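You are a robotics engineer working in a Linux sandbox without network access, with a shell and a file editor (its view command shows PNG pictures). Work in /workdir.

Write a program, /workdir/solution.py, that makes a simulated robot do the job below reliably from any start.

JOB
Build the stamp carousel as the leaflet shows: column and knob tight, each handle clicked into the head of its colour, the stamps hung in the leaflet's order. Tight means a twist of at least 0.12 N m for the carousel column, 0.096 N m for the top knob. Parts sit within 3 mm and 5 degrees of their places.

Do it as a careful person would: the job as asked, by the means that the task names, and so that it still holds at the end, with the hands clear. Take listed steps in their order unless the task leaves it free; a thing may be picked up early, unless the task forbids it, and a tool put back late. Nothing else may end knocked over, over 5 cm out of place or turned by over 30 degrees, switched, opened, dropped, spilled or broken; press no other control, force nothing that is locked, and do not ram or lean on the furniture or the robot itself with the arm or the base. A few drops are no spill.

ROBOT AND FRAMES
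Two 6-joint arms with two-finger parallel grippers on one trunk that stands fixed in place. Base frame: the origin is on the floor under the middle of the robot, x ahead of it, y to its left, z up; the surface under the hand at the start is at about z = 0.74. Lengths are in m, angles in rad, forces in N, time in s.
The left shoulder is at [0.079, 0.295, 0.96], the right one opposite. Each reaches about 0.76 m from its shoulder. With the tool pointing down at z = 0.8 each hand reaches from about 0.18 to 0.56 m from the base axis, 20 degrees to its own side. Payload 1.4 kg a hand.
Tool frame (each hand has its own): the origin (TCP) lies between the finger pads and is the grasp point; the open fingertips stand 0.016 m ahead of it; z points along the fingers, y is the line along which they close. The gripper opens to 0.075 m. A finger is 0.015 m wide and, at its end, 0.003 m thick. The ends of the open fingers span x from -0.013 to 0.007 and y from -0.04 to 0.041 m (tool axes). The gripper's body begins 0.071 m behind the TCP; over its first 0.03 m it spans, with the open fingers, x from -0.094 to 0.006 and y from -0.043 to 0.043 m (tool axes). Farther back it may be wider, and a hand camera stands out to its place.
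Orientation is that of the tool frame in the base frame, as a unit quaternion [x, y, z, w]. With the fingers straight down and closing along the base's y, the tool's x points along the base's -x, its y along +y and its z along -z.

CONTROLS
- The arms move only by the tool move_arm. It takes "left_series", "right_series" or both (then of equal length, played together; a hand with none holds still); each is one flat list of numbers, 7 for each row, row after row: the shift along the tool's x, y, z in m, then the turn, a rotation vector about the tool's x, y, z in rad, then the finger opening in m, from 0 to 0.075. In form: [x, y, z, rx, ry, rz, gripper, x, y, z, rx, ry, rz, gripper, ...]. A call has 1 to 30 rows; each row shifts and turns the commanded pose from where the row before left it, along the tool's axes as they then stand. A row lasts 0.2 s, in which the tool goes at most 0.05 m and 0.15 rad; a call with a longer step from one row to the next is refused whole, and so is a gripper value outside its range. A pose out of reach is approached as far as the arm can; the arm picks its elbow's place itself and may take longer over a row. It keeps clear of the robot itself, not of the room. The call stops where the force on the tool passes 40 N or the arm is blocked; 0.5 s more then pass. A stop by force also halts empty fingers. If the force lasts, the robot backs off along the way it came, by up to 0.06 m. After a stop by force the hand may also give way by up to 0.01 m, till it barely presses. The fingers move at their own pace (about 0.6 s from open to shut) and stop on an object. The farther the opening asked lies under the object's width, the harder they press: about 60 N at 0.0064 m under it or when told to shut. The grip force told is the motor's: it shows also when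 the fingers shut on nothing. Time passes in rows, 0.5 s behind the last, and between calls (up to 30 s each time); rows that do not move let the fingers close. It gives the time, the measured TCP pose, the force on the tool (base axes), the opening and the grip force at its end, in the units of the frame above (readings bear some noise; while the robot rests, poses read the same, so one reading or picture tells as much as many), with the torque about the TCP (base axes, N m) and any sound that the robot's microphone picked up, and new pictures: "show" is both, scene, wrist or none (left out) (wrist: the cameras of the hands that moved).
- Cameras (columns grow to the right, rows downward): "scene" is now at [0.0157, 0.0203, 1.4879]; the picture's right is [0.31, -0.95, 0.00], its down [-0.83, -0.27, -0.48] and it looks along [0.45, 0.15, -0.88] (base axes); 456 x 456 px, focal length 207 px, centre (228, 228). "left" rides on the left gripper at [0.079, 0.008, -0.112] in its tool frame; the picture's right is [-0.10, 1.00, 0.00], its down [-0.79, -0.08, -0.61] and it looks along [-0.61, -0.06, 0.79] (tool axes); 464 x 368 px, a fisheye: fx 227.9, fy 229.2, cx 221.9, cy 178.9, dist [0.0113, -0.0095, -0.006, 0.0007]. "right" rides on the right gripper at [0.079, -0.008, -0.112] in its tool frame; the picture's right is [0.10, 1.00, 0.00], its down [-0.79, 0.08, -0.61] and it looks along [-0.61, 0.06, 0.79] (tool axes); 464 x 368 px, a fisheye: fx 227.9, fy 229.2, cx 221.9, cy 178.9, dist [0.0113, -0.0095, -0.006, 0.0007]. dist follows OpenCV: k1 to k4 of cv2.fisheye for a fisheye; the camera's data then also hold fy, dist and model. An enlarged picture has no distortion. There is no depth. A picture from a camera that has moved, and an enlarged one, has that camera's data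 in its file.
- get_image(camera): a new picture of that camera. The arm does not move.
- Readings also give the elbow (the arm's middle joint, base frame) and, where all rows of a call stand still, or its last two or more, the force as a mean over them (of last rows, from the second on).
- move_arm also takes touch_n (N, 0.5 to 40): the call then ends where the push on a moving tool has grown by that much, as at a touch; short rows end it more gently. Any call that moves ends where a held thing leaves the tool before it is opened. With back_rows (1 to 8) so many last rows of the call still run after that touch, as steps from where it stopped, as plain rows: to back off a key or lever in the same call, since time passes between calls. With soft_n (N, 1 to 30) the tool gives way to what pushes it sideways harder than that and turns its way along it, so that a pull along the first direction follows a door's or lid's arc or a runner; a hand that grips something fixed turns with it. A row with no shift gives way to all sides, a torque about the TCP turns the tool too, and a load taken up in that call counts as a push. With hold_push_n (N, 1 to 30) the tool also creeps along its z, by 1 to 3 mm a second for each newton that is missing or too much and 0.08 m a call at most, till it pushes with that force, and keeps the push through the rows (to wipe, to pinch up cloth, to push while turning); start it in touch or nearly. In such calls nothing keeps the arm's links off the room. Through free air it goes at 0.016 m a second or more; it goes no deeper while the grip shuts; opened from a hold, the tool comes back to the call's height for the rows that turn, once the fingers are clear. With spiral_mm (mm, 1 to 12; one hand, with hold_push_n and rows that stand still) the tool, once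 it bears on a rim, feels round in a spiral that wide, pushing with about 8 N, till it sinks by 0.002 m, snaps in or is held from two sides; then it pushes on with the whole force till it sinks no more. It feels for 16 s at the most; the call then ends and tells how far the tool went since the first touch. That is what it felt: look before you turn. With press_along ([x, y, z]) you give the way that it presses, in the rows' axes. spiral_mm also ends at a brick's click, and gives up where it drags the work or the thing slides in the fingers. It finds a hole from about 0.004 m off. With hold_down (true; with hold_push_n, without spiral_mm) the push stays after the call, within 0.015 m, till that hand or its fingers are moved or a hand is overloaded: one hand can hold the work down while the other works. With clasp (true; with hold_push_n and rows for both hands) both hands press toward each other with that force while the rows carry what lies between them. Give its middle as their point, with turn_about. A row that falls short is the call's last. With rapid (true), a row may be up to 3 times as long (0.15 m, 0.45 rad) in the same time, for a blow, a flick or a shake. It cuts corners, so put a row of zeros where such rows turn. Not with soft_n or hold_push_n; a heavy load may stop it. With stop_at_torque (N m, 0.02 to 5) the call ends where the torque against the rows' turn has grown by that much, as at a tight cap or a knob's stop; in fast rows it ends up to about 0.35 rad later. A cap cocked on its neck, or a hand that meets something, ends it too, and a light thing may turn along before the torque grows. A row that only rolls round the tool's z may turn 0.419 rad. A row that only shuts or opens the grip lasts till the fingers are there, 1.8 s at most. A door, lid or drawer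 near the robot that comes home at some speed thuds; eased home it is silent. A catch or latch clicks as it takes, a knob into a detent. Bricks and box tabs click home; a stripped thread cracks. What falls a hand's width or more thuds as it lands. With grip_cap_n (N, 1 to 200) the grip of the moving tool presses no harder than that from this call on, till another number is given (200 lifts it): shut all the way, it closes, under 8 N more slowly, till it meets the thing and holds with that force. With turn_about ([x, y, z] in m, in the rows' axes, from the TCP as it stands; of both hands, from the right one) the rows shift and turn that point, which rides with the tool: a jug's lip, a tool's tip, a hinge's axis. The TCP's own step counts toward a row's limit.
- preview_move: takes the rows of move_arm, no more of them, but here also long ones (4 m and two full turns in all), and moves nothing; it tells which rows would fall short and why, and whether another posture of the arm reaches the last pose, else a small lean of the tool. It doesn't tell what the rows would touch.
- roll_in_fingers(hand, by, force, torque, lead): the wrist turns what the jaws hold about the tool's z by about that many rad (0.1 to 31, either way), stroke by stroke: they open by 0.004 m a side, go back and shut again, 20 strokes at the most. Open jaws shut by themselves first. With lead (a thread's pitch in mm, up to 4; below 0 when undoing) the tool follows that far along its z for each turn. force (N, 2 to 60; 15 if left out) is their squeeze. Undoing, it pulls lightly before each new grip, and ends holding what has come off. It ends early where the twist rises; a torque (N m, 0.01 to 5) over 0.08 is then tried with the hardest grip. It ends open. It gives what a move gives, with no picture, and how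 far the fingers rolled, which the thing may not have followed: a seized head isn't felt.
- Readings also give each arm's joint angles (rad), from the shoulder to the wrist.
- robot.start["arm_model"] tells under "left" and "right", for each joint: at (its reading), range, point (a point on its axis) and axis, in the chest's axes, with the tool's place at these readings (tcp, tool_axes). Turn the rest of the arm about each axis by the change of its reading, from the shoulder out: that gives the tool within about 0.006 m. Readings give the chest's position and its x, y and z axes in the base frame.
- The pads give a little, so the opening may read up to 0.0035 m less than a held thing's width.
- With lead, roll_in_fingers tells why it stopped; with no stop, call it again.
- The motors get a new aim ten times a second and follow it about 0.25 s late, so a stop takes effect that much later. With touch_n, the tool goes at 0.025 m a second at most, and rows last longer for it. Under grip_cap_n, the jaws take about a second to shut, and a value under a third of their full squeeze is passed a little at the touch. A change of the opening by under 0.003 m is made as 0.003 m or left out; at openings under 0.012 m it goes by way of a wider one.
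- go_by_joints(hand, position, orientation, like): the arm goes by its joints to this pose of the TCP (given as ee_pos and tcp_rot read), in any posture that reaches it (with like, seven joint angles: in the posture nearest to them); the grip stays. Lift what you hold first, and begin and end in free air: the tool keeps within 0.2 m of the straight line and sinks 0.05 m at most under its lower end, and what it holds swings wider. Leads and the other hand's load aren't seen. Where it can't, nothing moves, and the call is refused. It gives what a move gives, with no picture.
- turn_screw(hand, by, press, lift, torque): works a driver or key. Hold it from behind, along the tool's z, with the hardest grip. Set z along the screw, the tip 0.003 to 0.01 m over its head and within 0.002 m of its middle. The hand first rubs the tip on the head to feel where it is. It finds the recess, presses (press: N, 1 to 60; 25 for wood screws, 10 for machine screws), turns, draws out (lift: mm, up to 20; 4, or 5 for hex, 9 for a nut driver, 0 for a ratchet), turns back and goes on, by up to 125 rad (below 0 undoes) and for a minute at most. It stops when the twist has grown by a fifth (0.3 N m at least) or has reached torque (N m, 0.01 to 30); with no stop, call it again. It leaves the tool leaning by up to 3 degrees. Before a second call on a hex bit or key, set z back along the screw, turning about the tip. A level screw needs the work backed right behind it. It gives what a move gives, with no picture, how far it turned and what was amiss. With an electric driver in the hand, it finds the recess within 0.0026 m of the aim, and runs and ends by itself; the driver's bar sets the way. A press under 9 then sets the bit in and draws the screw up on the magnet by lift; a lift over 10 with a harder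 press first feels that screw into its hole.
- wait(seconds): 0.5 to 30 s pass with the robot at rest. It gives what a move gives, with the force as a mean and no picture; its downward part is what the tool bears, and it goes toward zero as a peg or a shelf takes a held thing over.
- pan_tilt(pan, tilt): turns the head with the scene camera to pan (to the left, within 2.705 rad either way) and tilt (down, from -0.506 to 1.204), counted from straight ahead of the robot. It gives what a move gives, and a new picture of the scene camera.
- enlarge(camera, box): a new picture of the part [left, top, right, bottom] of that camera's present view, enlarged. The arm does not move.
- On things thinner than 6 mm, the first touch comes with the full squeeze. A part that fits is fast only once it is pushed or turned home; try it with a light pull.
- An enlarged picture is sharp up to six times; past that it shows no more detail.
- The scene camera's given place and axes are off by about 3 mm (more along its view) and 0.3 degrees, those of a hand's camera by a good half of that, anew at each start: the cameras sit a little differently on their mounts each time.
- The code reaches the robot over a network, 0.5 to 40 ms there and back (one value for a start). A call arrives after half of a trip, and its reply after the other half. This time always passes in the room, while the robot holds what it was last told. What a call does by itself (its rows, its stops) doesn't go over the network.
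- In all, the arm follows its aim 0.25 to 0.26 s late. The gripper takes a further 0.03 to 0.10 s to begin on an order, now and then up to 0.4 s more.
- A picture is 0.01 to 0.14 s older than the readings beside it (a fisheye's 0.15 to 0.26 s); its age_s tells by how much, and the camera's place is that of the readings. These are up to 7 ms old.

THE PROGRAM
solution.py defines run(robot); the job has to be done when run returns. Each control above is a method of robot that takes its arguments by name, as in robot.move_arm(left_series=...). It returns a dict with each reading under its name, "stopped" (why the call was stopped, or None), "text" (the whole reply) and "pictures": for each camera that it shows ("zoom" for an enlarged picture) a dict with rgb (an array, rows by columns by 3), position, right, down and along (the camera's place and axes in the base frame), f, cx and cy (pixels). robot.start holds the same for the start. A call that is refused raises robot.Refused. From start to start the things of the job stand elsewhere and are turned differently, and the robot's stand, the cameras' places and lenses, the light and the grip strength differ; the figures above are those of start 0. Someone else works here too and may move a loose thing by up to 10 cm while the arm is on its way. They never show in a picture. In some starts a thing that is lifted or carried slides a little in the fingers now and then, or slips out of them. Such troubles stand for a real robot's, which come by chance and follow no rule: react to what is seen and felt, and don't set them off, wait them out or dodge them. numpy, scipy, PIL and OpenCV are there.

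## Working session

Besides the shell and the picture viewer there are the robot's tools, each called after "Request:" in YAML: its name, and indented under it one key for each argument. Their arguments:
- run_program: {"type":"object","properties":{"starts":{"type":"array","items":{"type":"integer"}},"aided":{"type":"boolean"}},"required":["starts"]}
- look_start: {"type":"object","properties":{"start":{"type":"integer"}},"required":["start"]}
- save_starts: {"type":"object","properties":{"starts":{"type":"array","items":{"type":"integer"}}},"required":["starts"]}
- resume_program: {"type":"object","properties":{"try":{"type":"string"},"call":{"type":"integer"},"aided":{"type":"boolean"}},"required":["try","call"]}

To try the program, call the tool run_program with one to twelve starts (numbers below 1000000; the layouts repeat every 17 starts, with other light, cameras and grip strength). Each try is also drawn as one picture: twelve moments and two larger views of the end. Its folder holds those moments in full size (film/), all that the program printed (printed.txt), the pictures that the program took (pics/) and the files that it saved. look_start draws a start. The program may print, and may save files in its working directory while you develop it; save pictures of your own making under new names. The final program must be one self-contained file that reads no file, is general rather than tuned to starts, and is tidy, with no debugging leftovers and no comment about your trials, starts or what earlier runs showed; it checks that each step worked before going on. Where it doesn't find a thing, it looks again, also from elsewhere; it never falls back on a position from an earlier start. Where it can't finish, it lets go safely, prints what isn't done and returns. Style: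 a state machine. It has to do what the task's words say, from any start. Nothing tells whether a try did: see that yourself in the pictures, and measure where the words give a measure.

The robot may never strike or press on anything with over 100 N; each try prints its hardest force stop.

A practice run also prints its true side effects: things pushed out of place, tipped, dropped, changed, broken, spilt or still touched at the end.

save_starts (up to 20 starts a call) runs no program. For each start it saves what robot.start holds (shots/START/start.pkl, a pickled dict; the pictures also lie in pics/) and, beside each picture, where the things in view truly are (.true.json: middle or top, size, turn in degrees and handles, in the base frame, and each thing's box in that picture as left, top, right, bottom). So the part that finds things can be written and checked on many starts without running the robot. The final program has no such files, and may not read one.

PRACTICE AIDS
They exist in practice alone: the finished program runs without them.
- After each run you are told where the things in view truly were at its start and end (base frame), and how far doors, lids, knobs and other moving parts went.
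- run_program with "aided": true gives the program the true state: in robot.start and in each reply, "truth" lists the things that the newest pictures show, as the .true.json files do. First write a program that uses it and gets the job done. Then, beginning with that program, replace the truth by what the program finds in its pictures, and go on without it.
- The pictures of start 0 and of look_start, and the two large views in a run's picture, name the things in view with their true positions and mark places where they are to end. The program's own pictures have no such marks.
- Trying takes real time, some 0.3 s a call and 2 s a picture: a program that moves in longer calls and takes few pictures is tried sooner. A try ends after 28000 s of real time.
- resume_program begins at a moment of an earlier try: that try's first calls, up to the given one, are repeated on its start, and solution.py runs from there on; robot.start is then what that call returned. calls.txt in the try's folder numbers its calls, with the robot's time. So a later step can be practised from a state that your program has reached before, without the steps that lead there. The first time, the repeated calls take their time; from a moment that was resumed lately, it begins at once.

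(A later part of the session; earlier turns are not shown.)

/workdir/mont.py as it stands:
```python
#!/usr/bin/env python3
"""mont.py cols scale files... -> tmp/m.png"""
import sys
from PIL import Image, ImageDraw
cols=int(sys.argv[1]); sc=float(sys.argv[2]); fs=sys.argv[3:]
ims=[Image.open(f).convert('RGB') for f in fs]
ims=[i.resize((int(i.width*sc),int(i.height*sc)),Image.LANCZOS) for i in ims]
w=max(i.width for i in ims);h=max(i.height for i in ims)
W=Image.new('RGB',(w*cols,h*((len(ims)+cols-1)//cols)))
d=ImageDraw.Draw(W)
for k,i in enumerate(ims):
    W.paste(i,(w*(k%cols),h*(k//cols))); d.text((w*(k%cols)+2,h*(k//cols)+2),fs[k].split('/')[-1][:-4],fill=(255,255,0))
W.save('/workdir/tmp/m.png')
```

Request:
run_program:
  starts: [48,49,50,51,53,54,55,56,59,62,63,64]

```text
start 48: the program ran to its end; ended at 1958 s after 1004 calls; force stops 0; side effects: none; picture: runs/056_start48/film.png
truly, at the start (base frame, m): carousel foot middle [0.527, 0.073, 0.757], turned 14.0 degrees; stamp wheel middle [0.439, 0.349, 0.752], turned 172.0 degrees; brass collar middle [0.546, 0.215, 0.745], turned -139.0 degrees; stamp head middle [0.397, 0.026, 0.752], turned 113.0 degrees; stamp head middle [0.389, -0.075, 0.752], turned 126.0 degrees; stamp head middle [0.411, -0.226, 0.752], turned 105.0 degrees; stamp head middle [0.715, -0.217, 0.752], turned -167.0 degrees; stamp head middle [0.31, -0.091, 0.752], turned -16.0 degrees; stamp head middle [0.415, -0.163, 0.752], turned -5.0 degrees; carousel column middle [0.398, 0.174, 0.751], turned 174.0 degrees; top knob middle [0.292, 0.089, 0.754], turned 142.0 degrees; stamp handle middle [0.337, 0.021, 0.752], turned 152.0 degrees; stamp handle middle [0.254, -0.178, 0.747], turned -148.0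 degrees; stamp handle middle [0.475, -0.312, 0.752], turned -136.0 degrees; stamp handle middle [0.361, -0.171, 0.752], turned -89.0 degrees; stamp handle middle [0.63, -0.27, 0.752], turned 3.0 degrees
truly, at the end (base frame, m): carousel foot middle [0.353, 0.222, 0.757], turned 5.0 degrees; stamp wheel middle [0.352, 0.222, 0.869], turned -162.0 degrees; brass collar middle [0.352, 0.222, 0.887], turned -114.0 degrees; stamp head middle [0.309, 0.261, 0.819], turned -161.0 degrees; stamp head middle [0.297, 0.204, 0.819], turned 60.0 degrees; stamp head middle [0.339, 0.165, 0.819], turned -14.0 degrees; top knob middle [0.353, 0.222, 0.907], turned -117.0 degrees; stamp handle middle [0.396, 0.183, 0.853], turned -132.0 degrees; stamp handle middle [0.409, 0.24, 0.853], turned -44.0 degrees; stamp handle middle [0.364, 0.281, 0.853], turned -36.0 degrees; stamp handle middle [0.309, 0.261, 0.853], turned -143.0 degrees; stamp handle middle [0.297, 0.204, 0.853], turned 157.0 degrees; stamp handle middle [0.339, 0.165, 0.853], turned 133.0 degrees; care tray middle [0.41, 0.62, 0.755], turned -90.0 degrees; handle block middle [0.5, -0.16, 0.748], turned -90.0 degrees
[1004] The stamp carousel is built.
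calls 1004 robot 1958 s real 2705 s

start 49: the program ran to its end; ended at 2026 s after 1102 calls; force stops 0; side effects: none; picture: runs/056_start49/film.png
truly, at the start (base frame, m): carousel foot middle [0.442, 0.214, 0.757], turned 156.0 degrees; stamp wheel middle [0.524, 0.427, 0.752], turned -101.0 degrees; brass collar middle [0.548, 0.174, 0.745], turned 94.0 degrees; stamp head middle [0.454, -0.19, 0.752], turned -175.0 degrees; stamp head middle [0.512, 0.093, 0.752], turned 135.0 degrees; stamp head middle [0.398, -0.167, 0.752], turned 105.0 degrees; stamp head middle [0.634, 0.091, 0.752], turned -92.0 degrees; stamp head middle [0.435, -0.009, 0.752], turned -90.0 degrees; stamp head middle [0.438, -0.067, 0.752], turned -129.0 degrees; carousel column middle [0.579, 0.281, 0.751], turned 54.0 degrees; top knob middle [0.336, 0.174, 0.754], turned -95.0 degrees; stamp handle middle [0.388, 0.047, 0.752], turned -160.0 degrees; stamp handle middle [0.664, -0.189, 0.752], turned 83.0 degrees; stamp handle middle [0.596, 0.161, 0.752], turned -83.0 degrees; stamp handle middle [0.353, -0.04, 0.752], turned -147.0 degrees; stamp handle middle [0.576, 0.08, 0.752], turned -63.0 degrees
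truly, at the end (base frame, m): carousel foot middle [0.419, 0.318, 0.757], turned 153.0 degrees; stamp wheel middle [0.419, 0.317, 0.869], turned -113.0 degrees; brass collar middle [0.419, 0.317, 0.887], turned 120.0 degrees; stamp head middle [0.361, 0.31, 0.819], turned -37.0 degrees; stamp head middle [0.398, 0.264, 0.819], turned -3.0 degrees; stamp head middle [0.454, 0.272, 0.819], turned -111.0 degrees; top knob middle [0.419, 0.318, 0.907], turned 20.0 degrees; stamp handle middle [0.476, 0.325, 0.853], turned -129.0 degrees; stamp handle middle [0.442, 0.372, 0.853], turned -123.0 degrees; stamp handle middle [0.383, 0.365, 0.853], turned -140.0 degrees; stamp handle middle [0.361, 0.31, 0.853], turned -151.0 degrees; stamp handle middle [0.398, 0.264, 0.853], turned -140.0 degrees; stamp handle middle [0.454, 0.272, 0.853], turned 140.0 degrees; care tray middle [0.46, 0.72, 0.755], turned -90.0 degrees
[480] Setback: the red stamp is not in the fingers as it was
[814] Setback: the left arm stopped: stopped in row 6 (left hand): the arm was blocked; the commanded pose is now the measured one
[1102] The stamp carousel is built.
calls 1102 robot 2026 s real 2694 s

start 50: the program ran to its end; ended at 2302 s after 1221 calls; force stops 0; side effects: none; picture: runs/056_start50/film.png
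truly, at the start (base frame, m): carousel foot middle [0.437, 0.137, 0.757], turned -11.0 degrees; stamp wheel middle [0.497, 0.394, 0.752], turned 179.0 degrees; brass collar middle [0.356, 0.39, 0.745], turned 92.0 degrees; stamp head middle [0.27, 0.16, 0.752], turned 95.0 degrees; stamp head middle [0.594, -0.245, 0.752], turned 174.0 degrees; stamp head middle [0.364, -0.189, 0.752], turned 2.0 degrees; stamp head middle [0.567, 0.012, 0.752], turned -74.0 degrees; stamp head middle [0.287, 0.024, 0.752], turned -105.0 degrees; stamp head middle [0.395, -0.134, 0.752], turned 153.0 degrees; carousel column middle [0.327, 0.146, 0.751], turned -165.0 degrees; top knob middle [0.384, 0.311, 0.754], turned -94.0 degrees; stamp handle middle [0.54, 0.119, 0.752], turned -94.0 degrees; stamp handle middle [0.67, -0.17, 0.752], turned 93.0 degrees; stamp handle middle [0.501, -0.235, 0.752], turned 156.0 degrees; stamp handle middle [0.4, -0.058, 0.752], turned -99.0 degrees; stamp handle middle [0.309, -0.037, 0.752], turned -155.0 degrees
truly, at the end (base frame, m): carousel foot middle [0.423, 0.257, 0.757], turned -10.0 degrees; stamp wheel middle [0.422, 0.257, 0.869], turned 164.0 degrees; brass collar middle [0.422, 0.257, 0.887], turned 145.0 degrees; stamp head middle [0.366, 0.274, 0.819], turned 171.0 degrees; stamp head middle [0.381, 0.216, 0.819], turned -131.0 degrees; stamp head middle [0.436, 0.202, 0.819], turned 158.0 degrees; top knob middle [0.423, 0.257, 0.907], turned 39.0 degrees; stamp handle middle [0.48, 0.242, 0.853], turned 9.0 degrees; stamp handle middle [0.466, 0.298, 0.853], turned -123.0 degrees; stamp handle middle [0.408, 0.315, 0.853], turned -146.0 degrees; stamp handle middle [0.366, 0.274, 0.853], turned 103.0 degrees; stamp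 handle middle [0.381, 0.216, 0.853], turned 31.0 degrees; stamp handle middle [0.436, 0.202, 0.853], turned 134.0 degrees; care tray middle [0.41, 0.67, 0.755], turned -90.0 degrees
[945] Setback: the left arm stopped: stopped in row 10 (left hand): the held thing left the tool; the commanded pose is now the measured one
[1221] The stamp carousel is built.
calls 1221 robot 2301 s real 3145 s

start 51: the program ran to its end; ended at 1977 s after 1035 calls; force stops 0; side effects: none; picture: runs/056_start51/film.png
truly, at the start (base frame, m): carousel foot middle [0.418, 0.264, 0.757], turned -169.0 degrees; stamp wheel middle [0.442, 0.45, 0.752], turned -17.0 degrees; brass collar middle [0.395, 0.112, 0.745], turned -8.0 degrees; stamp head middle [0.341, 0.029, 0.752], turned -74.0 degrees; stamp head middle [0.315, 0.183, 0.752], turned 6.0 degrees; stamp head middle [0.288, 0.089, 0.752], turned 155.0 degrees; stamp head middle [0.631, -0.178, 0.752], turned -127.0 degrees; stamp head middle [0.644, -0.008, 0.752], turned -115.0 degrees; stamp head middle [0.336, -0.175, 0.752], turned 66.0 degrees; carousel column middle [0.5, 0.063, 0.751], turned 134.0 degrees; top knob middle [0.551, 0.052, 0.754], turned 13.0 degrees; stamp handle middle [0.468, 0.13, 0.752], turned 138.0 degrees; stamp handle middle [0.3, -0.073, 0.752], turned 83.0 degrees; stamp handle middle [0.544, 0.262, 0.752], turned -136.0 degrees; stamp handle middle [0.374, -0.074, 0.752], turned 45.0 degrees; stamp handle middle [0.542, 0.159, 0.752], turned -82.0 degrees
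truly, at the end (base frame, m): carousel foot middle [0.362, 0.324, 0.757], turned -169.0 degrees; stamp wheel middle [0.362, 0.324, 0.869], turned -63.0 degrees; brass collar middle [0.362, 0.324, 0.887], turned 30.0 degrees; stamp head middle [0.332, 0.275, 0.819], turned -127.0 degrees; stamp head middle [0.39, 0.273, 0.819], turned 93.0 degrees; top knob middle [0.362, 0.324, 0.907], turned 91.0 degrees; stamp handle middle [0.421, 0.322, 0.853], turned 124.0 degrees; stamp handle middle [0.394, 0.374, 0.853], turned -56.0 degrees; stamp handle middle [0.335, 0.377, 0.853], turned 17.0 degrees; stamp handle middle [0.305, 0.327, 0.853], turned -140.0 degrees; stamp handle middle [0.332, 0.275, 0.853], turned -128.0 degrees; stamp handle middle [0.39, 0.273, 0.853], turned -82.0 degrees; care tray middle [0.41, 0.72, 0.755], turned -90.0 degrees
[1035] The stamp carousel is built.
calls 1035 robot 1976 s real 2696 s

start 53: the program ran to its end; ended at 2033 s after 1071 calls; force stops 0; side effects: none; picture: runs/056_start53/film.png
truly, at the start (base frame, m): carousel foot middle [0.458, 0.078, 0.757], turned -3.0 degrees; stamp wheel middle [0.541, 0.35, 0.752], turned 18.0 degrees; brass collar middle [0.531, 0.2, 0.745], turned -131.0 degrees; stamp head middle [0.332, 0.068, 0.752], turned -180.0 degrees; stamp head middle [0.369, -0.306, 0.752], turned 154.0 degrees; stamp head middle [0.425, -0.206, 0.752], turned 147.0 degrees; stamp head middle [0.441, -0.298, 0.752], turned 47.0 degrees; stamp head middle [0.402, -0.15, 0.752], turned 63.0 degrees; stamp head middle [0.525, -0.02, 0.752], turned -129.0 degrees; carousel column middle [0.629, 0.118, 0.751], turned -155.0 degrees; top knob middle [0.578, 0.147, 0.754], turned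 -72.0 degrees; stamp handle middle [0.535, -0.306, 0.752], turned -5.0 degrees; stamp handle middle [0.438, -0.091, 0.752], turned -45.0 degrees; stamp handle middle [0.616, -0.018, 0.752], turned 52.0 degrees; stamp handle middle [0.334, 0.232, 0.752], turned 64.0 degrees; stamp handle middle [0.693, -0.263, 0.752], turned 140.0 degrees
truly, at the end (base frame, m): carousel foot middle [0.385, 0.322, 0.757], turned -4.0 degrees; stamp wheel middle [0.386, 0.321, 0.869], turned 12.0 degrees; brass collar middle [0.386, 0.321, 0.887], turned -127.0 degrees; stamp head middle [0.328, 0.308, 0.819], turned 160.0 degrees; stamp head middle [0.367, 0.265, 0.819], turned 169.0 degrees; stamp head middle [0.425, 0.277, 0.819], turned -107.0 degrees; top knob middle [0.385, 0.322, 0.907], turned -10.0 degrees; stamp handle middle [0.442, 0.333, 0.853], turned -29.0 degrees; stamp handle middle [0.403, 0.376, 0.853], turned 153.0 degrees; stamp handle middle [0.345, 0.365, 0.853], turned -18.0 degrees; stamp handle middle [0.328, 0.308, 0.853], turned -144.0 degrees; stamp handle middle [0.367, 0.265, 0.853], turned -135.0 degrees; stamp handle middle [0.425, 0.277, 0.853], turned -155.0 degrees; care tray middle [0.46, 0.62, 0.755], turned -90.0 degrees
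[1071] The stamp carousel is built.
calls 1071 robot 2033 s real 2785 s

start 54: the program ran to its end; ended at 2384 s after 1281 calls; force stops 0; side effects: none; picture: runs/056_start54/film.png
truly, at the start (base frame, m): carousel foot middle [0.56, 0.157, 0.757], turned 130.0 degrees; stamp wheel middle [0.5, 0.452, 0.752], turned -113.0 degrees; brass collar middle [0.524, 0.293, 0.745], turned 112.0 degrees; stamp head middle [0.353, 0.045, 0.752], turned 151.0 degrees; stamp head middle [0.453, -0.115, 0.752], turned 91.0 degrees; stamp head middle [0.414, -0.044, 0.752], turned 169.0 degrees; stamp head middle [0.693, -0.081, 0.752], turned 49.0 degrees; stamp head middle [0.335, -0.048, 0.752], turned 5.0 degrees; stamp head middle [0.339, -0.209, 0.752], turned 106.0 degrees; carousel column middle [0.355, 0.197, 0.751], turned -180.0 degrees; top knob middle [0.408, 0.108, 0.754], turned 54.0 degrees; stamp handle middle [0.51, -0.184, 0.752], turned -123.0 degrees; stamp handle middle [0.438, -0.221, 0.752], turned -118.0 degrees; stamp handle middle [0.413, 0.05, 0.752], turned -73.0 degrees; stamp handle middle [0.705, -0.152, 0.752], turned 134.0 degrees; stamp handle middle [0.385, -0.125, 0.752], turned -97.0 degrees
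truly, at the end (base frame, m): carousel foot middle [0.455, 0.296, 0.757], turned 118.0 degrees; stamp wheel middle [0.454, 0.296, 0.869], turned -128.0 degrees; brass collar middle [0.455, 0.296, 0.887], turned 126.0 degrees; stamp head middle [0.397, 0.305, 0.819], turned 83.0 degrees; stamp head middle [0.417, 0.249, 0.819], turned 89.0 degrees; stamp head middle [0.478, 0.24, 0.819], turned -163.0 degrees; carousel column middle [0.455, 0.296, 0.833], turned -23.0 degrees; top knob middle [0.455, 0.296, 0.907], turned 5.0 degrees; stamp handle middle [0.512, 0.289, 0.853], turned -29.0 degrees; stamp handle middle [0.491, 0.343, 0.853], turned -56.0 degrees; stamp handle middle [0.433, 0.351, 0.853], turned 153.0 degrees; stamp handle middle [0.397, 0.305, 0.853], turned -157.0 degrees; stamp handle middle [0.417, 0.249, 0.853], turned -15.0 degrees; stamp handle middle [0.478, 0.24, 0.853], turned -122.0 degrees; care tray middle [0.46, 0.72, 0.755], turned -90.0 degrees
[408] Setback: the knob does not go onto the column
[1281] The stamp carousel is built.
calls 1281 robot 2384 s real 3236 s

start 55: the program ran to its end; ended at 129 s after 50 calls; force stops 0; side effects: none; picture: runs/056_start55/film.png
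truly, at the start (base frame, m): carousel foot middle [0.387, 0.126, 0.757], turned -2.0 degrees; stamp wheel middle [0.299, 0.315, 0.752], turned 163.0 degrees; brass collar middle [0.258, 0.153, 0.745], turned 158.0 degrees; stamp head middle [0.671, -0.225, 0.752], turned 176.0 degrees; stamp head middle [0.35, -0.127, 0.752], turned 40.0 degrees; stamp head middle [0.426, -0.242, 0.752], turned 107.0 degrees; stamp head middle [0.478, 0.027, 0.752], turned -60.0 degrees; stamp head middle [0.212, 0.028, 0.752], turned -135.0 degrees; stamp head middle [0.274, -0.081, 0.752], turned 103.0 degrees; carousel column middle [0.453, 0.272, 0.751], turned -21.0 degrees; top knob middle [0.244, 0.1, 0.754], turned -51.0 degrees; stamp handle middle [0.275, 0.003, 0.752], turned -171.0 degrees; stamp handle middle [0.268, -0.212, 0.752], turned -129.0 degrees; stamp handle middle [0.332, 0.025, 0.752], turned 174.0 degrees; stamp handle middle [0.397, 0.025, 0.752], turned 149.0 degrees; stamp handle middle [0.493, -0.248, 0.752], turned -80.0 degrees
truly, at the end (base frame, m): carousel foot middle [0.387, 0.126, 0.757], turned -2.0 degrees; stamp wheel middle [0.299, 0.315, 0.752], turned 163.0 degrees; brass collar middle [0.258, 0.153, 0.745], turned 158.0 degrees; stamp head middle [0.671, -0.225, 0.752], turned 176.0 degrees; stamp head middle [0.35, -0.127, 0.752], turned 40.0 degrees; stamp head middle [0.426, -0.242, 0.752], turned 107.0 degrees; stamp head middle [0.478, 0.027, 0.752], turned -60.0 degrees; stamp head middle [0.212, 0.028, 0.752], turned -135.0 degrees; stamp head middle [0.274, -0.081, 0.752], turned 103.0 degrees; carousel column middle [0.453, 0.272, 0.751], turned -21.0 degrees; top knob middle [0.244, 0.1, 0.754], turned -51.0 degrees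; stamp handle middle [0.275, 0.003, 0.752], turned -171.0 degrees; stamp handle middle [0.268, -0.212, 0.752], turned -129.0 degrees; stamp handle middle [0.332, 0.025, 0.752], turned 174.0 degrees; stamp handle middle [0.397, 0.025, 0.752], turned 149.0 degrees; stamp handle middle [0.493, -0.248, 0.752], turned -80.0 degrees
/workdir/dev/lib.py:766: RuntimeWarning: Mean of empty slice.
  long, wide = np.linalg.svd(uv - uv.mean(0), full_matrices=False)[2]
  ret = um.true_divide(
 line 80, in _
    parts=list(parts);old={p:p.T for p in parts};f(self,plan,parts)
                                                 ~^^^^^^^^^^^^^^^^^
  File "/workdir/dev/lib.py", line 1463, in seek
    merit, T = plan.find(part, others, holes)
               ~~~~~~~~~^^^^^^^^^^^^^^^^^^^^^
  File "/workdir/dev/lib.py", line 806, in find
    found = self.by_edges(shape, rests(shape), mask, others)
  File "/workdir/dev/lib.py", line 766, in by_edges
    long, wide = np.linalg.svd(uv - uv.mean(0), full_matrices=False)[2]
    ^^^^^^^^^^
ValueError: not enough values to unpack (expected 2, got 0)

calls 50 robot 129 s real 292 s

start 56: the program ran to its end; ended at 2157 s after 1130 calls; force stops 0; side effects: none; picture: runs/056_start56/film.png
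truly, at the start (base frame, m): carousel foot middle [0.43, 0.06, 0.757], turned -90.0 degrees; stamp wheel middle [0.499, 0.358, 0.752], turned 92.0 degrees; brass collar middle [0.489, -0.031, 0.745], turned 43.0 degrees; stamp head middle [0.275, -0.259, 0.752], turned 141.0 degrees; stamp head middle [0.398, -0.137, 0.752], turned 76.0 degrees; stamp head middle [0.341, 0.028, 0.752], turned -116.0 degrees; stamp head middle [0.394, -0.283, 0.752], turned 13.0 degrees; stamp head middle [0.399, -0.048, 0.752], turned 156.0 degrees; stamp head middle [0.34, -0.17, 0.752], turned -71.0 degrees; carousel column middle [0.34, 0.243, 0.751], turned -170.0 degrees; top knob middle [0.535, 0.038, 0.754], turned 142.0 degrees; stamp handle middle [0.273, 0.115, 0.752], turned 165.0 degrees; stamp handle middle [0.55, 0.181, 0.752], turned -38.0 degrees; stamp handle middle [0.471, 0.206, 0.752], turned -86.0 degrees; stamp handle middle [0.55, -0.039, 0.752], turned 176.0 degrees; stamp handle middle [0.702, -0.242, 0.752], turned 119.0 degrees
truly, at the end (base frame, m): carousel foot middle [0.353, 0.298, 0.757], turned -107.0 degrees; stamp wheel middle [0.353, 0.298, 0.869], turned 175.0 degrees; brass collar middle [0.353, 0.297, 0.887], turned 85.0 degrees; stamp head middle [0.32, 0.251, 0.819], turned -92.0 degrees; stamp head middle [0.378, 0.247, 0.819], turned -48.0 degrees; top knob middle [0.353, 0.298, 0.907], turned 153.0 degrees; stamp handle middle [0.41, 0.293, 0.853], turned -160.0 degrees; stamp handle middle [0.386, 0.345, 0.853], turned -144.0 degrees; stamp handle middle [0.329, 0.351, 0.853], turned -129.0 degrees; stamp handle middle [0.296, 0.303, 0.853], turned -46.0 degrees; stamp handle middle [0.32, 0.251, 0.853], turned -166.0 degrees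; stamp handle middle [0.378, 0.247, 0.853], turned 152.0 degrees; care tray middle [0.41, 0.62, 0.755], turned -90.0 degrees; handle block middle [0.5, -0.16, 0.748], turned -90.0 degrees
[544] Setback: the red stamp is not in the fingers as it was
[1130] The stamp carousel is built.
calls 1130 robot 2157 s real 3048 s

start 59: the program ran to its end; ended at 2169 s after 1151 calls; force stops 0; side effects: none; picture: runs/056_start59/film.png
truly, at the start (base frame, m): carousel foot middle [0.496, 0.145, 0.757], turned 86.0 degrees; stamp wheel middle [0.439, 0.347, 0.752], turned 61.0 degrees; brass collar middle [0.313, 0.012, 0.745], turned -18.0 degrees; stamp head middle [0.463, 0.017, 0.752], turned -175.0 degrees; stamp head middle [0.312, 0.2, 0.752], turned 164.0 degrees; stamp head middle [0.333, -0.178, 0.752], turned -82.0 degrees; stamp head middle [0.71, -0.163, 0.752], turned -47.0 degrees; stamp head middle [0.651, -0.225, 0.752], turned 119.0 degrees; stamp head middle [0.285, -0.047, 0.752], turned 137.0 degrees; carousel column middle [0.519, 0.023, 0.751], turned -46.0 degrees; top knob middle [0.377, 0.19, 0.754], turned 101.0 degrees; stamp handle middle [0.374, 0.081, 0.752], turned -115.0 degrees; stamp handle middle [0.399, -0.111, 0.752], turned -105.0 degrees; stamp handle middle [0.397, -0.236, 0.752], turned -153.0 degrees; stamp handle middle [0.263, 0.125, 0.752], turned 50.0 degrees; stamp handle middle [0.401, -0.008, 0.752], turned 58.0 degrees
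truly, at the end (base frame, m): carousel foot middle [0.409, 0.195, 0.757], turned 84.0 degrees; stamp wheel middle [0.408, 0.195, 0.869], turned 36.0 degrees; brass collar middle [0.408, 0.195, 0.887], turned 88.0 degrees; stamp head middle [0.361, 0.16, 0.819], turned -157.0 degrees; stamp head middle [0.414, 0.137, 0.819], turned 135.0 degrees; top knob middle [0.409, 0.195, 0.907], turned -165.0 degrees; stamp handle middle [0.462, 0.171, 0.853], turned -178.0 degrees; stamp handle middle [0.454, 0.23, 0.853], turned -94.0 degrees; stamp handle middle [0.402, 0.252, 0.853], turned 66.0 degrees; stamp handle middle [0.355, 0.219, 0.853], turned -107.0 degrees; stamp handle middle [0.361, 0.16, 0.853], turned -115.0 degrees; stamp handle middle [0.414, 0.137, 0.853], turned -60.0 degrees; care tray middle [0.41, 0.67, 0.755], turned -90.0 degrees
[980] Setback: the right arm stopped: stopped in row 5 (right hand): the arm was blocked; the commanded pose is now the measured one
[1151] The stamp carousel is built.
calls 1151 robot 2169 s real 2940 s

start 62: the program ran to its end; ended at 1905 s after 1005 calls; force stops 0; side effects: none; picture: runs/056_start62/film.png
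truly, at the start (base frame, m): carousel foot middle [0.378, 0.133, 0.757], turned -89.0 degrees; stamp wheel middle [0.361, 0.317, 0.752], turned -3.0 degrees; brass collar middle [0.221, 0.2, 0.745], turned 26.0 degrees; stamp head middle [0.351, -0.122, 0.752], turned -68.0 degrees; stamp head middle [0.387, -0.234, 0.752], turned -105.0 degrees; stamp head middle [0.497, 0.101, 0.752], turned 81.0 degrees; stamp head middle [0.266, 0.064, 0.752], turned 142.0 degrees; stamp head middle [0.256, -0.127, 0.752], turned -107.0 degrees; stamp head middle [0.276, 0.131, 0.752], turned 42.0 degrees; carousel column middle [0.504, 0.175, 0.751], turned 57.0 degrees; top knob middle [0.242, 0.253, 0.754], turned -81.0 degrees; stamp handle middle [0.491, 0.033, 0.752], turned 41.0 degrees; stamp handle middle [0.623, -0.186, 0.752], turned -24.0 degrees; stamp handle middle [0.504, -0.24, 0.752], turned 6.0 degrees; stamp handle middle [0.388, 0.017, 0.752], turned -157.0 degrees; stamp handle middle [0.322, -0.208, 0.752], turned -139.0 degrees
truly, at the end (base frame, m): carousel foot middle [0.41, 0.173, 0.757], turned -90.0 degrees; stamp wheel middle [0.41, 0.173, 0.869], turned -6.0 degrees; brass collar middle [0.41, 0.173, 0.887], turned -58.0 degrees; stamp head middle [0.352, 0.179, 0.819], turned -175.0 degrees; stamp head middle [0.376, 0.125, 0.819], turned -124.0 degrees; stamp head middle [0.432, 0.12, 0.819], turned 66.0 degrees; top knob middle [0.41, 0.173, 0.907], turned -119.0 degrees; stamp handle middle [0.467, 0.167, 0.853], turned -59.0 degrees; stamp handle middle [0.445, 0.221, 0.853], turned 122.0 degrees; stamp handle middle [0.387, 0.225, 0.853], turned 111.0 degrees; stamp handle middle [0.352, 0.179, 0.853], turned -33.0 degrees; stamp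 handle middle [0.376, 0.125, 0.853], turned -140.0 degrees; stamp handle middle [0.432, 0.12, 0.853], turned -25.0 degrees; care tray middle [0.36, 0.67, 0.755], turned -90.0 degrees
[1005] The stamp carousel is built.
calls 1005 robot 1904 s real 2678 s

start 63: the program ran to its end; ended at 307 s after 149 calls; force stops 0; side effects: none; picture: runs/056_start63/film.png
truly, at the start (base frame, m): carousel foot middle [0.43, 0.11, 0.757], turned -90.0 degrees; stamp wheel middle [0.389, 0.388, 0.752], turned 26.0 degrees; brass collar middle [0.384, 0.201, 0.745], turned 13.0 degrees; stamp head middle [0.349, -0.075, 0.752], turned -8.0 degrees; stamp head middle [0.322, -0.026, 0.752], turned -87.0 degrees; stamp head middle [0.334, -0.153, 0.752], turned -174.0 degrees; stamp head middle [0.402, -0.151, 0.752], turned 65.0 degrees; stamp head middle [0.399, -0.24, 0.752], turned 133.0 degrees; stamp head middle [0.613, -0.116, 0.752], turned -11.0 degrees; carousel column middle [0.511, 0.204, 0.751], turned -105.0 degrees; top knob middle [0.294, 0.242, 0.754], turned -58.0 degrees; stamp handle middle [0.571, 0.183, 0.752], turned -180.0 degrees; stamp handle middle [0.469, -0.235, 0.752], turned 30.0 degrees; stamp handle middle [0.578, 0.1, 0.752], turned -111.0 degrees; stamp handle middle [0.461, 0.025, 0.752], turned 9.0 degrees; stamp handle middle [0.311, -0.23, 0.752], turned -70.0 degrees
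truly, at the end (base frame, m): carousel foot middle [0.36, 0.091, 0.757], turned -88.0 degrees; stamp wheel middle [0.389, 0.388, 0.752], turned 26.0 degrees; brass collar middle [0.341, 0.043, 0.76], turned -8.0 degrees; stamp head middle [0.349, -0.075, 0.752], turned -8.0 degrees; stamp head middle [0.322, -0.026, 0.752], turned -87.0 degrees; stamp head middle [0.334, -0.153, 0.752], turned -174.0 degrees; stamp head middle [0.402, -0.151, 0.752], turned 65.0 degrees; stamp head middle [0.399, -0.24, 0.752], turned 133.0 degrees; stamp head middle [0.613, -0.116, 0.752], turned -11.0 degrees; carousel column middle [0.511, 0.204, 0.751], turned -105.0 degrees; top knob middle [0.481, 0.125, 0.754], turned -167.0 degrees; stamp handle middle [0.571, 0.183, 0.752], turned -180.0 degrees; stamp handle middle [0.469, -0.235, 0.752], turned 30.0 degrees; stamp handle middle [0.578, 0.1, 0.752], turned -111.0 degrees; stamp handle middle [0.461, 0.025, 0.752], turned 9.0 degrees; stamp handle middle [0.311, -0.23, 0.752], turned -70.0 degrees
[86] Setback: no way to clear a place for the carousel
[95] Setback: no way to clear a place for the carousel
[104] Setback: no way to clear a place for the carousel
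[113] Setback: no way to clear a place for the carousel
[122] Setback: no way to clear a place for the carousel
[131] Setback: no way to clear a place for the carousel
[140] Setback: no way to clear a place for the carousel
[149] Not done: column, wheel, collar, knob, red stamp, orange stamp, yellow stamp, green stamp, blue stamp, purple stamp
calls 149 robot 307 s real 648 s

start 64: the program ran to its end; ended at 1987 s after 1067 calls; force stops 0; side effects: none; picture: runs/056_start64/film.png
truly, at the start (base frame, m): carousel foot middle [0.487, 0.153, 0.757], turned -94.0 degrees; stamp wheel middle [0.546, 0.343, 0.752], turned -113.0 degrees; brass collar middle [0.342, 0.159, 0.745], turned 30.0 degrees; stamp head middle [0.375, -0.035, 0.752], turned 130.0 degrees; stamp head middle [0.698, -0.196, 0.752], turned -114.0 degrees; stamp head middle [0.592, 0.106, 0.752], turned -159.0 degrees; stamp head middle [0.529, 0.036, 0.752], turned -96.0 degrees; stamp head middle [0.37, 0.023, 0.752], turned -171.0 degrees; stamp head middle [0.348, -0.136, 0.752], turned -47.0 degrees; carousel column middle [0.338, 0.237, 0.749], turned 97.0 degrees; top knob middle [0.614, 0.023, 0.754], turned -52.0 degrees; stamp handle middle [0.517, -0.241, 0.752], turned -86.0 degrees; stamp handle middle [0.452, -0.049, 0.752], turned 58.0 degrees; stamp handle middle [0.452, 0.043, 0.752], turned 112.0 degrees; stamp handle middle [0.414, -0.226, 0.752], turned -149.0 degrees; stamp handle middle [0.436, -0.151, 0.752], turned 14.0 degrees
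truly, at the end (base frame, m): carousel foot middle [0.386, 0.31, 0.757], turned -104.0 degrees; stamp wheel middle [0.386, 0.31, 0.869], turned -114.0 degrees; brass collar middle [0.386, 0.309, 0.887], turned 14.0 degrees; stamp head middle [0.328, 0.303, 0.819], turned -50.0 degrees; stamp head middle [0.362, 0.257, 0.819], turned 110.0 degrees; stamp head middle [0.42, 0.262, 0.819], turned -10.0 degrees; top knob middle [0.386, 0.31, 0.907], turned 113.0 degrees; stamp handle middle [0.444, 0.315, 0.853], turned 138.0 degrees; stamp handle middle [0.41, 0.363, 0.853], turned -89.0 degrees; stamp handle middle [0.352, 0.357, 0.853], turned -86.0 degrees; stamp handle middle [0.328, 0.303, 0.853], turned -107.0 degrees; stamp handle middle [0.362, 0.257, 0.853], turned -171.0 degrees; stamp handle middle [0.42, 0.262, 0.853], turned -144.0 degrees; care tray middle [0.46, 0.67, 0.755], turned -90.0 degrees
[578] Setback: the right arm stopped: stopped in row 6 (right hand): the arm was blocked; the commanded pose is now the measured one
[1067] The stamp carousel is built.
calls 1067 robot 1987 s real 2657 s
```

```bash
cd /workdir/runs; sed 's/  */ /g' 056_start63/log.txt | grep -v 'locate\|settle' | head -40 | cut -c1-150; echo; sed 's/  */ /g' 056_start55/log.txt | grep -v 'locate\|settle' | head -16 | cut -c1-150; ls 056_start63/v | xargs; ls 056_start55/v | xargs
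```

```text
started 09:36:27
== [2] LOOK ['column'] robot 2 s, real 1 s
== [14] CALIBRATE ['column'] robot 9 s, real 88 s
== [37] CLEAR_SITE ['column'] robot 106 s, real 255 s
 [37] take collar left grip 0 lean 0 merit -0.49 at [389.2 198.3 745.5]
 [39] sight collar 1.00 [ 0. 0.1 -0. -0. ]
 [43] took: opening 22.2 (width 23.8)
 [44] put collar at [346.5 41.3 745.5]
 [46] hold 1.00 [-0.2 0.1 -0. -0. -0. 0. ]
 [51] sight collar 0.74 [ 3.7 -7. 0. -0. ]
== [51] LOOK ['column'] robot 139 s, real 307 s
 [61] confirm moved collar [1.6 5. 0. 0. ]
 [61] sought foot: (array([364.5, 87.8, 740. ]), 'tilt 0', 'moved 73.1')
== [61] CLEAR_SITE ['column'] robot 146 s, real 322 s
 [61] take knob left grip 0 lean -10 merit -0.13 at [298.4 239.4 758. ]
 [63] sight knob 1.00 [ 0.4 0.3 -0. 0. ]
 [67] took: opening 28.8 (width 29.4)
 [68] put knob at [486.5 121.3 758. ]
 [70] hold 1.00 [-0.2 -0.1 0. -0. -0. -0. ]
 [75] sight knob 1.00 [-0.2 0.1 -0. 0. ]
== [75] LOOK ['column'] robot 182 s, real 365 s
 [86] confirm moved collar [ 2.9 0.5 0. -0. ]
== [86] CLEAR_SITE ['column'] robot 190 s, real 383 s
!! [86] Setback: no way to clear a place for the carousel
== [86] RECOVER ['column'] robot 190 s, real 411 s
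== [86] LOOK ['column'] robot 190 s, real 411 s
== [95] CLEAR_SITE ['column'] robot 208 s, real 435 s
!! [95] Setback: no way to clear a place for the carousel
== [95] RECOVER ['column'] robot 208 s, real 449 s
== [95] LOOK ['column'] robot 208 s, real 449 s
== [104] CLEAR_SITE ['column'] robot 225 s, real 473 s
!! [104] Setback: no way to clear a place for the carousel
== [104] RECOVER ['column'] robot 225 s, real 498 s
== [104] LOOK ['column'] robot 225 s, real 498 s
== [113] CLEAR_SITE ['column'] robot 242 s, real 521 s
!! [113] Setback: no way to clear a place for the carousel
== [113] RECOVER ['column'] robot 242 s, real 532 s
== [113] LOOK ['column'] robot 242 s, real 532 s
== [122] CLEAR_SITE ['column'] robot 259 s, real 554 s
!! [122] Setback: no way to clear a place for the carousel

started 09:36:25
== [2] LOOK ['column'] robot 2 s, real 1 s
== [14] CALIBRATE ['column'] robot 10 s, real 77 s
== [37] LOOK ['column'] robot 107 s, real 237 s
 [47] sought column: None
Traceback (most recent call last):
 File "/workdir/dev/dbg.py", line 137, in drive
 try: J.run()
 ~~~~~^^
 File "/workdir/dev/lib.py", line 1882, in run
 self.state = self.step()
 ~~~~~~~~~^^
 File "/workdir/dev/dbg.py", line 60, in <lambda>
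 setattr(C,name,lambda *a,**k:f(f0,*a,**k))
 ~^^^^^^^^^^^
 File "/workdir/dev/dbg.py", line 126, in _
0014_0.jpg 0039_0.jpg 0046_0.jpg 0051_0.jpg 0061_0.jpg 0063_0.jpg 0070_0.jpg 0075_0.jpg 0086_0.jpg 0095_0.jpg 0104_0.jpg 0113_0.jpg 0122_0.jpg 0131_0.jpg 0140_0.jpg 0149_0.jpg
0014_0.jpg 0047_0.jpg
```

```bash
cd /workdir/runs; grep -H 'sought.*moved' 0[45]*/log.txt | awk -F'moved ' '$2+0>15' | sed 's/  */ /g' | cut -c1-140; grep -H 'not where it was' 0[45]*/log.txt | sed 's/  */ /g' | cut -c1-120 | head -20; cd 056_start63; python3 /workdir/mont.py 3 0.62 v/0039_0.jpg v/0046_0.jpg v/0051_0.jpg ../056_start55/v/0047_0.jpg
```

```text
046_start0/log.txt: [462] sought red stamp: (array([341. , 35.2, 805.2]), 'tilt 0', 'moved 23.6')
046_start0/log.txt: [886] sought blue stamp: (array([383.6, 154.9, 805.2]), 'tilt 0', 'moved 20.5')
050_start18/log.txt: [403] sought wheel: (array([478.7, 52.2, 740. ]), 'tilt 0', 'moved 30.2')
050_start21/log.txt: [479] sought red head: (array([ 757.9, -238.8, 752. ]), 'tilt 0', 'moved 83.8')
050_start22/log.txt: [397] sought wheel: (array([400.2, 113.1, 740. ]), 'tilt 0', 'moved 30.2')
050_start25/log.txt: [156] sought foot: (array([450.2, 195.7, 740. ]), 'tilt 0', 'moved 70.4')
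052_start39/log.txt: [753] sought yellow head: (array([365.4, 40.2, 751.7]), 'tilt 180', 'moved 32.8')
052_start40/log.txt: [51] sought yellow head: (array([356. , 186.5, 752. ]), 'tilt 0', 'moved 88.3')
052_start46/log.txt: [142] sought red handle: (array([604.5, 173.6, 753.6]), 'tilt 83', 'moved 29.9')
052_start47/log.txt: [326] sought knob: (array([481.7, 184.8, 758. ]), 'tilt 0', 'moved 99.6')
056_start63/log.txt: [61] sought foot: (array([364.5, 87.8, 740. ]), 'tilt 0', 'moved 73.1')
050_start18/log.txt:!! [307] Setback: the column is not where it was
050_start18/log.txt:!! [339] Setback: the column is not where it was
050_start18/log.txt:!! [372] Setback: the column is not where it was
050_start18/log.txt:!! [393] Setback: the wheel is not where it was
050_start18/log.txt:!! [415] Setback: the column is not where it was
050_start18/log.txt:!! [446] Setback: the column is not where it was
050_start18/log.txt:!! [477] Setback: the column is not where it was
050_start21/log.txt:!! [469] Setback: the red head is not where it was
050_start22/log.txt:!! [245] Setback: the column is not where it was
050_start22/log.txt:!! [277] Setback: the column is not where it was
050_start22/log.txt:!! [307] Setback: the column is not where it was
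050_start22/log.txt:!! [338] Setback: the column is not where it was
050_start22/log.txt:!! [367] Setback: the column is not where it was
050_start22/log.txt:!! [387] Setback: the wheel is not where it was
050_start22/log.txt:!! [414] Setback: the column is not where it was
050_start23/log.txt:!! [303] Setback: the column is not where it was
050_start23/log.txt:!! [332] Setback: the column is not where it was
050_start23/log.txt:!! [363] Setback: the column is not where it was
050_start23/log.txt:!! [397] Setback: the column is not where it was
050_start23/log.txt:!! [453] Setback: the column is not where it was
```

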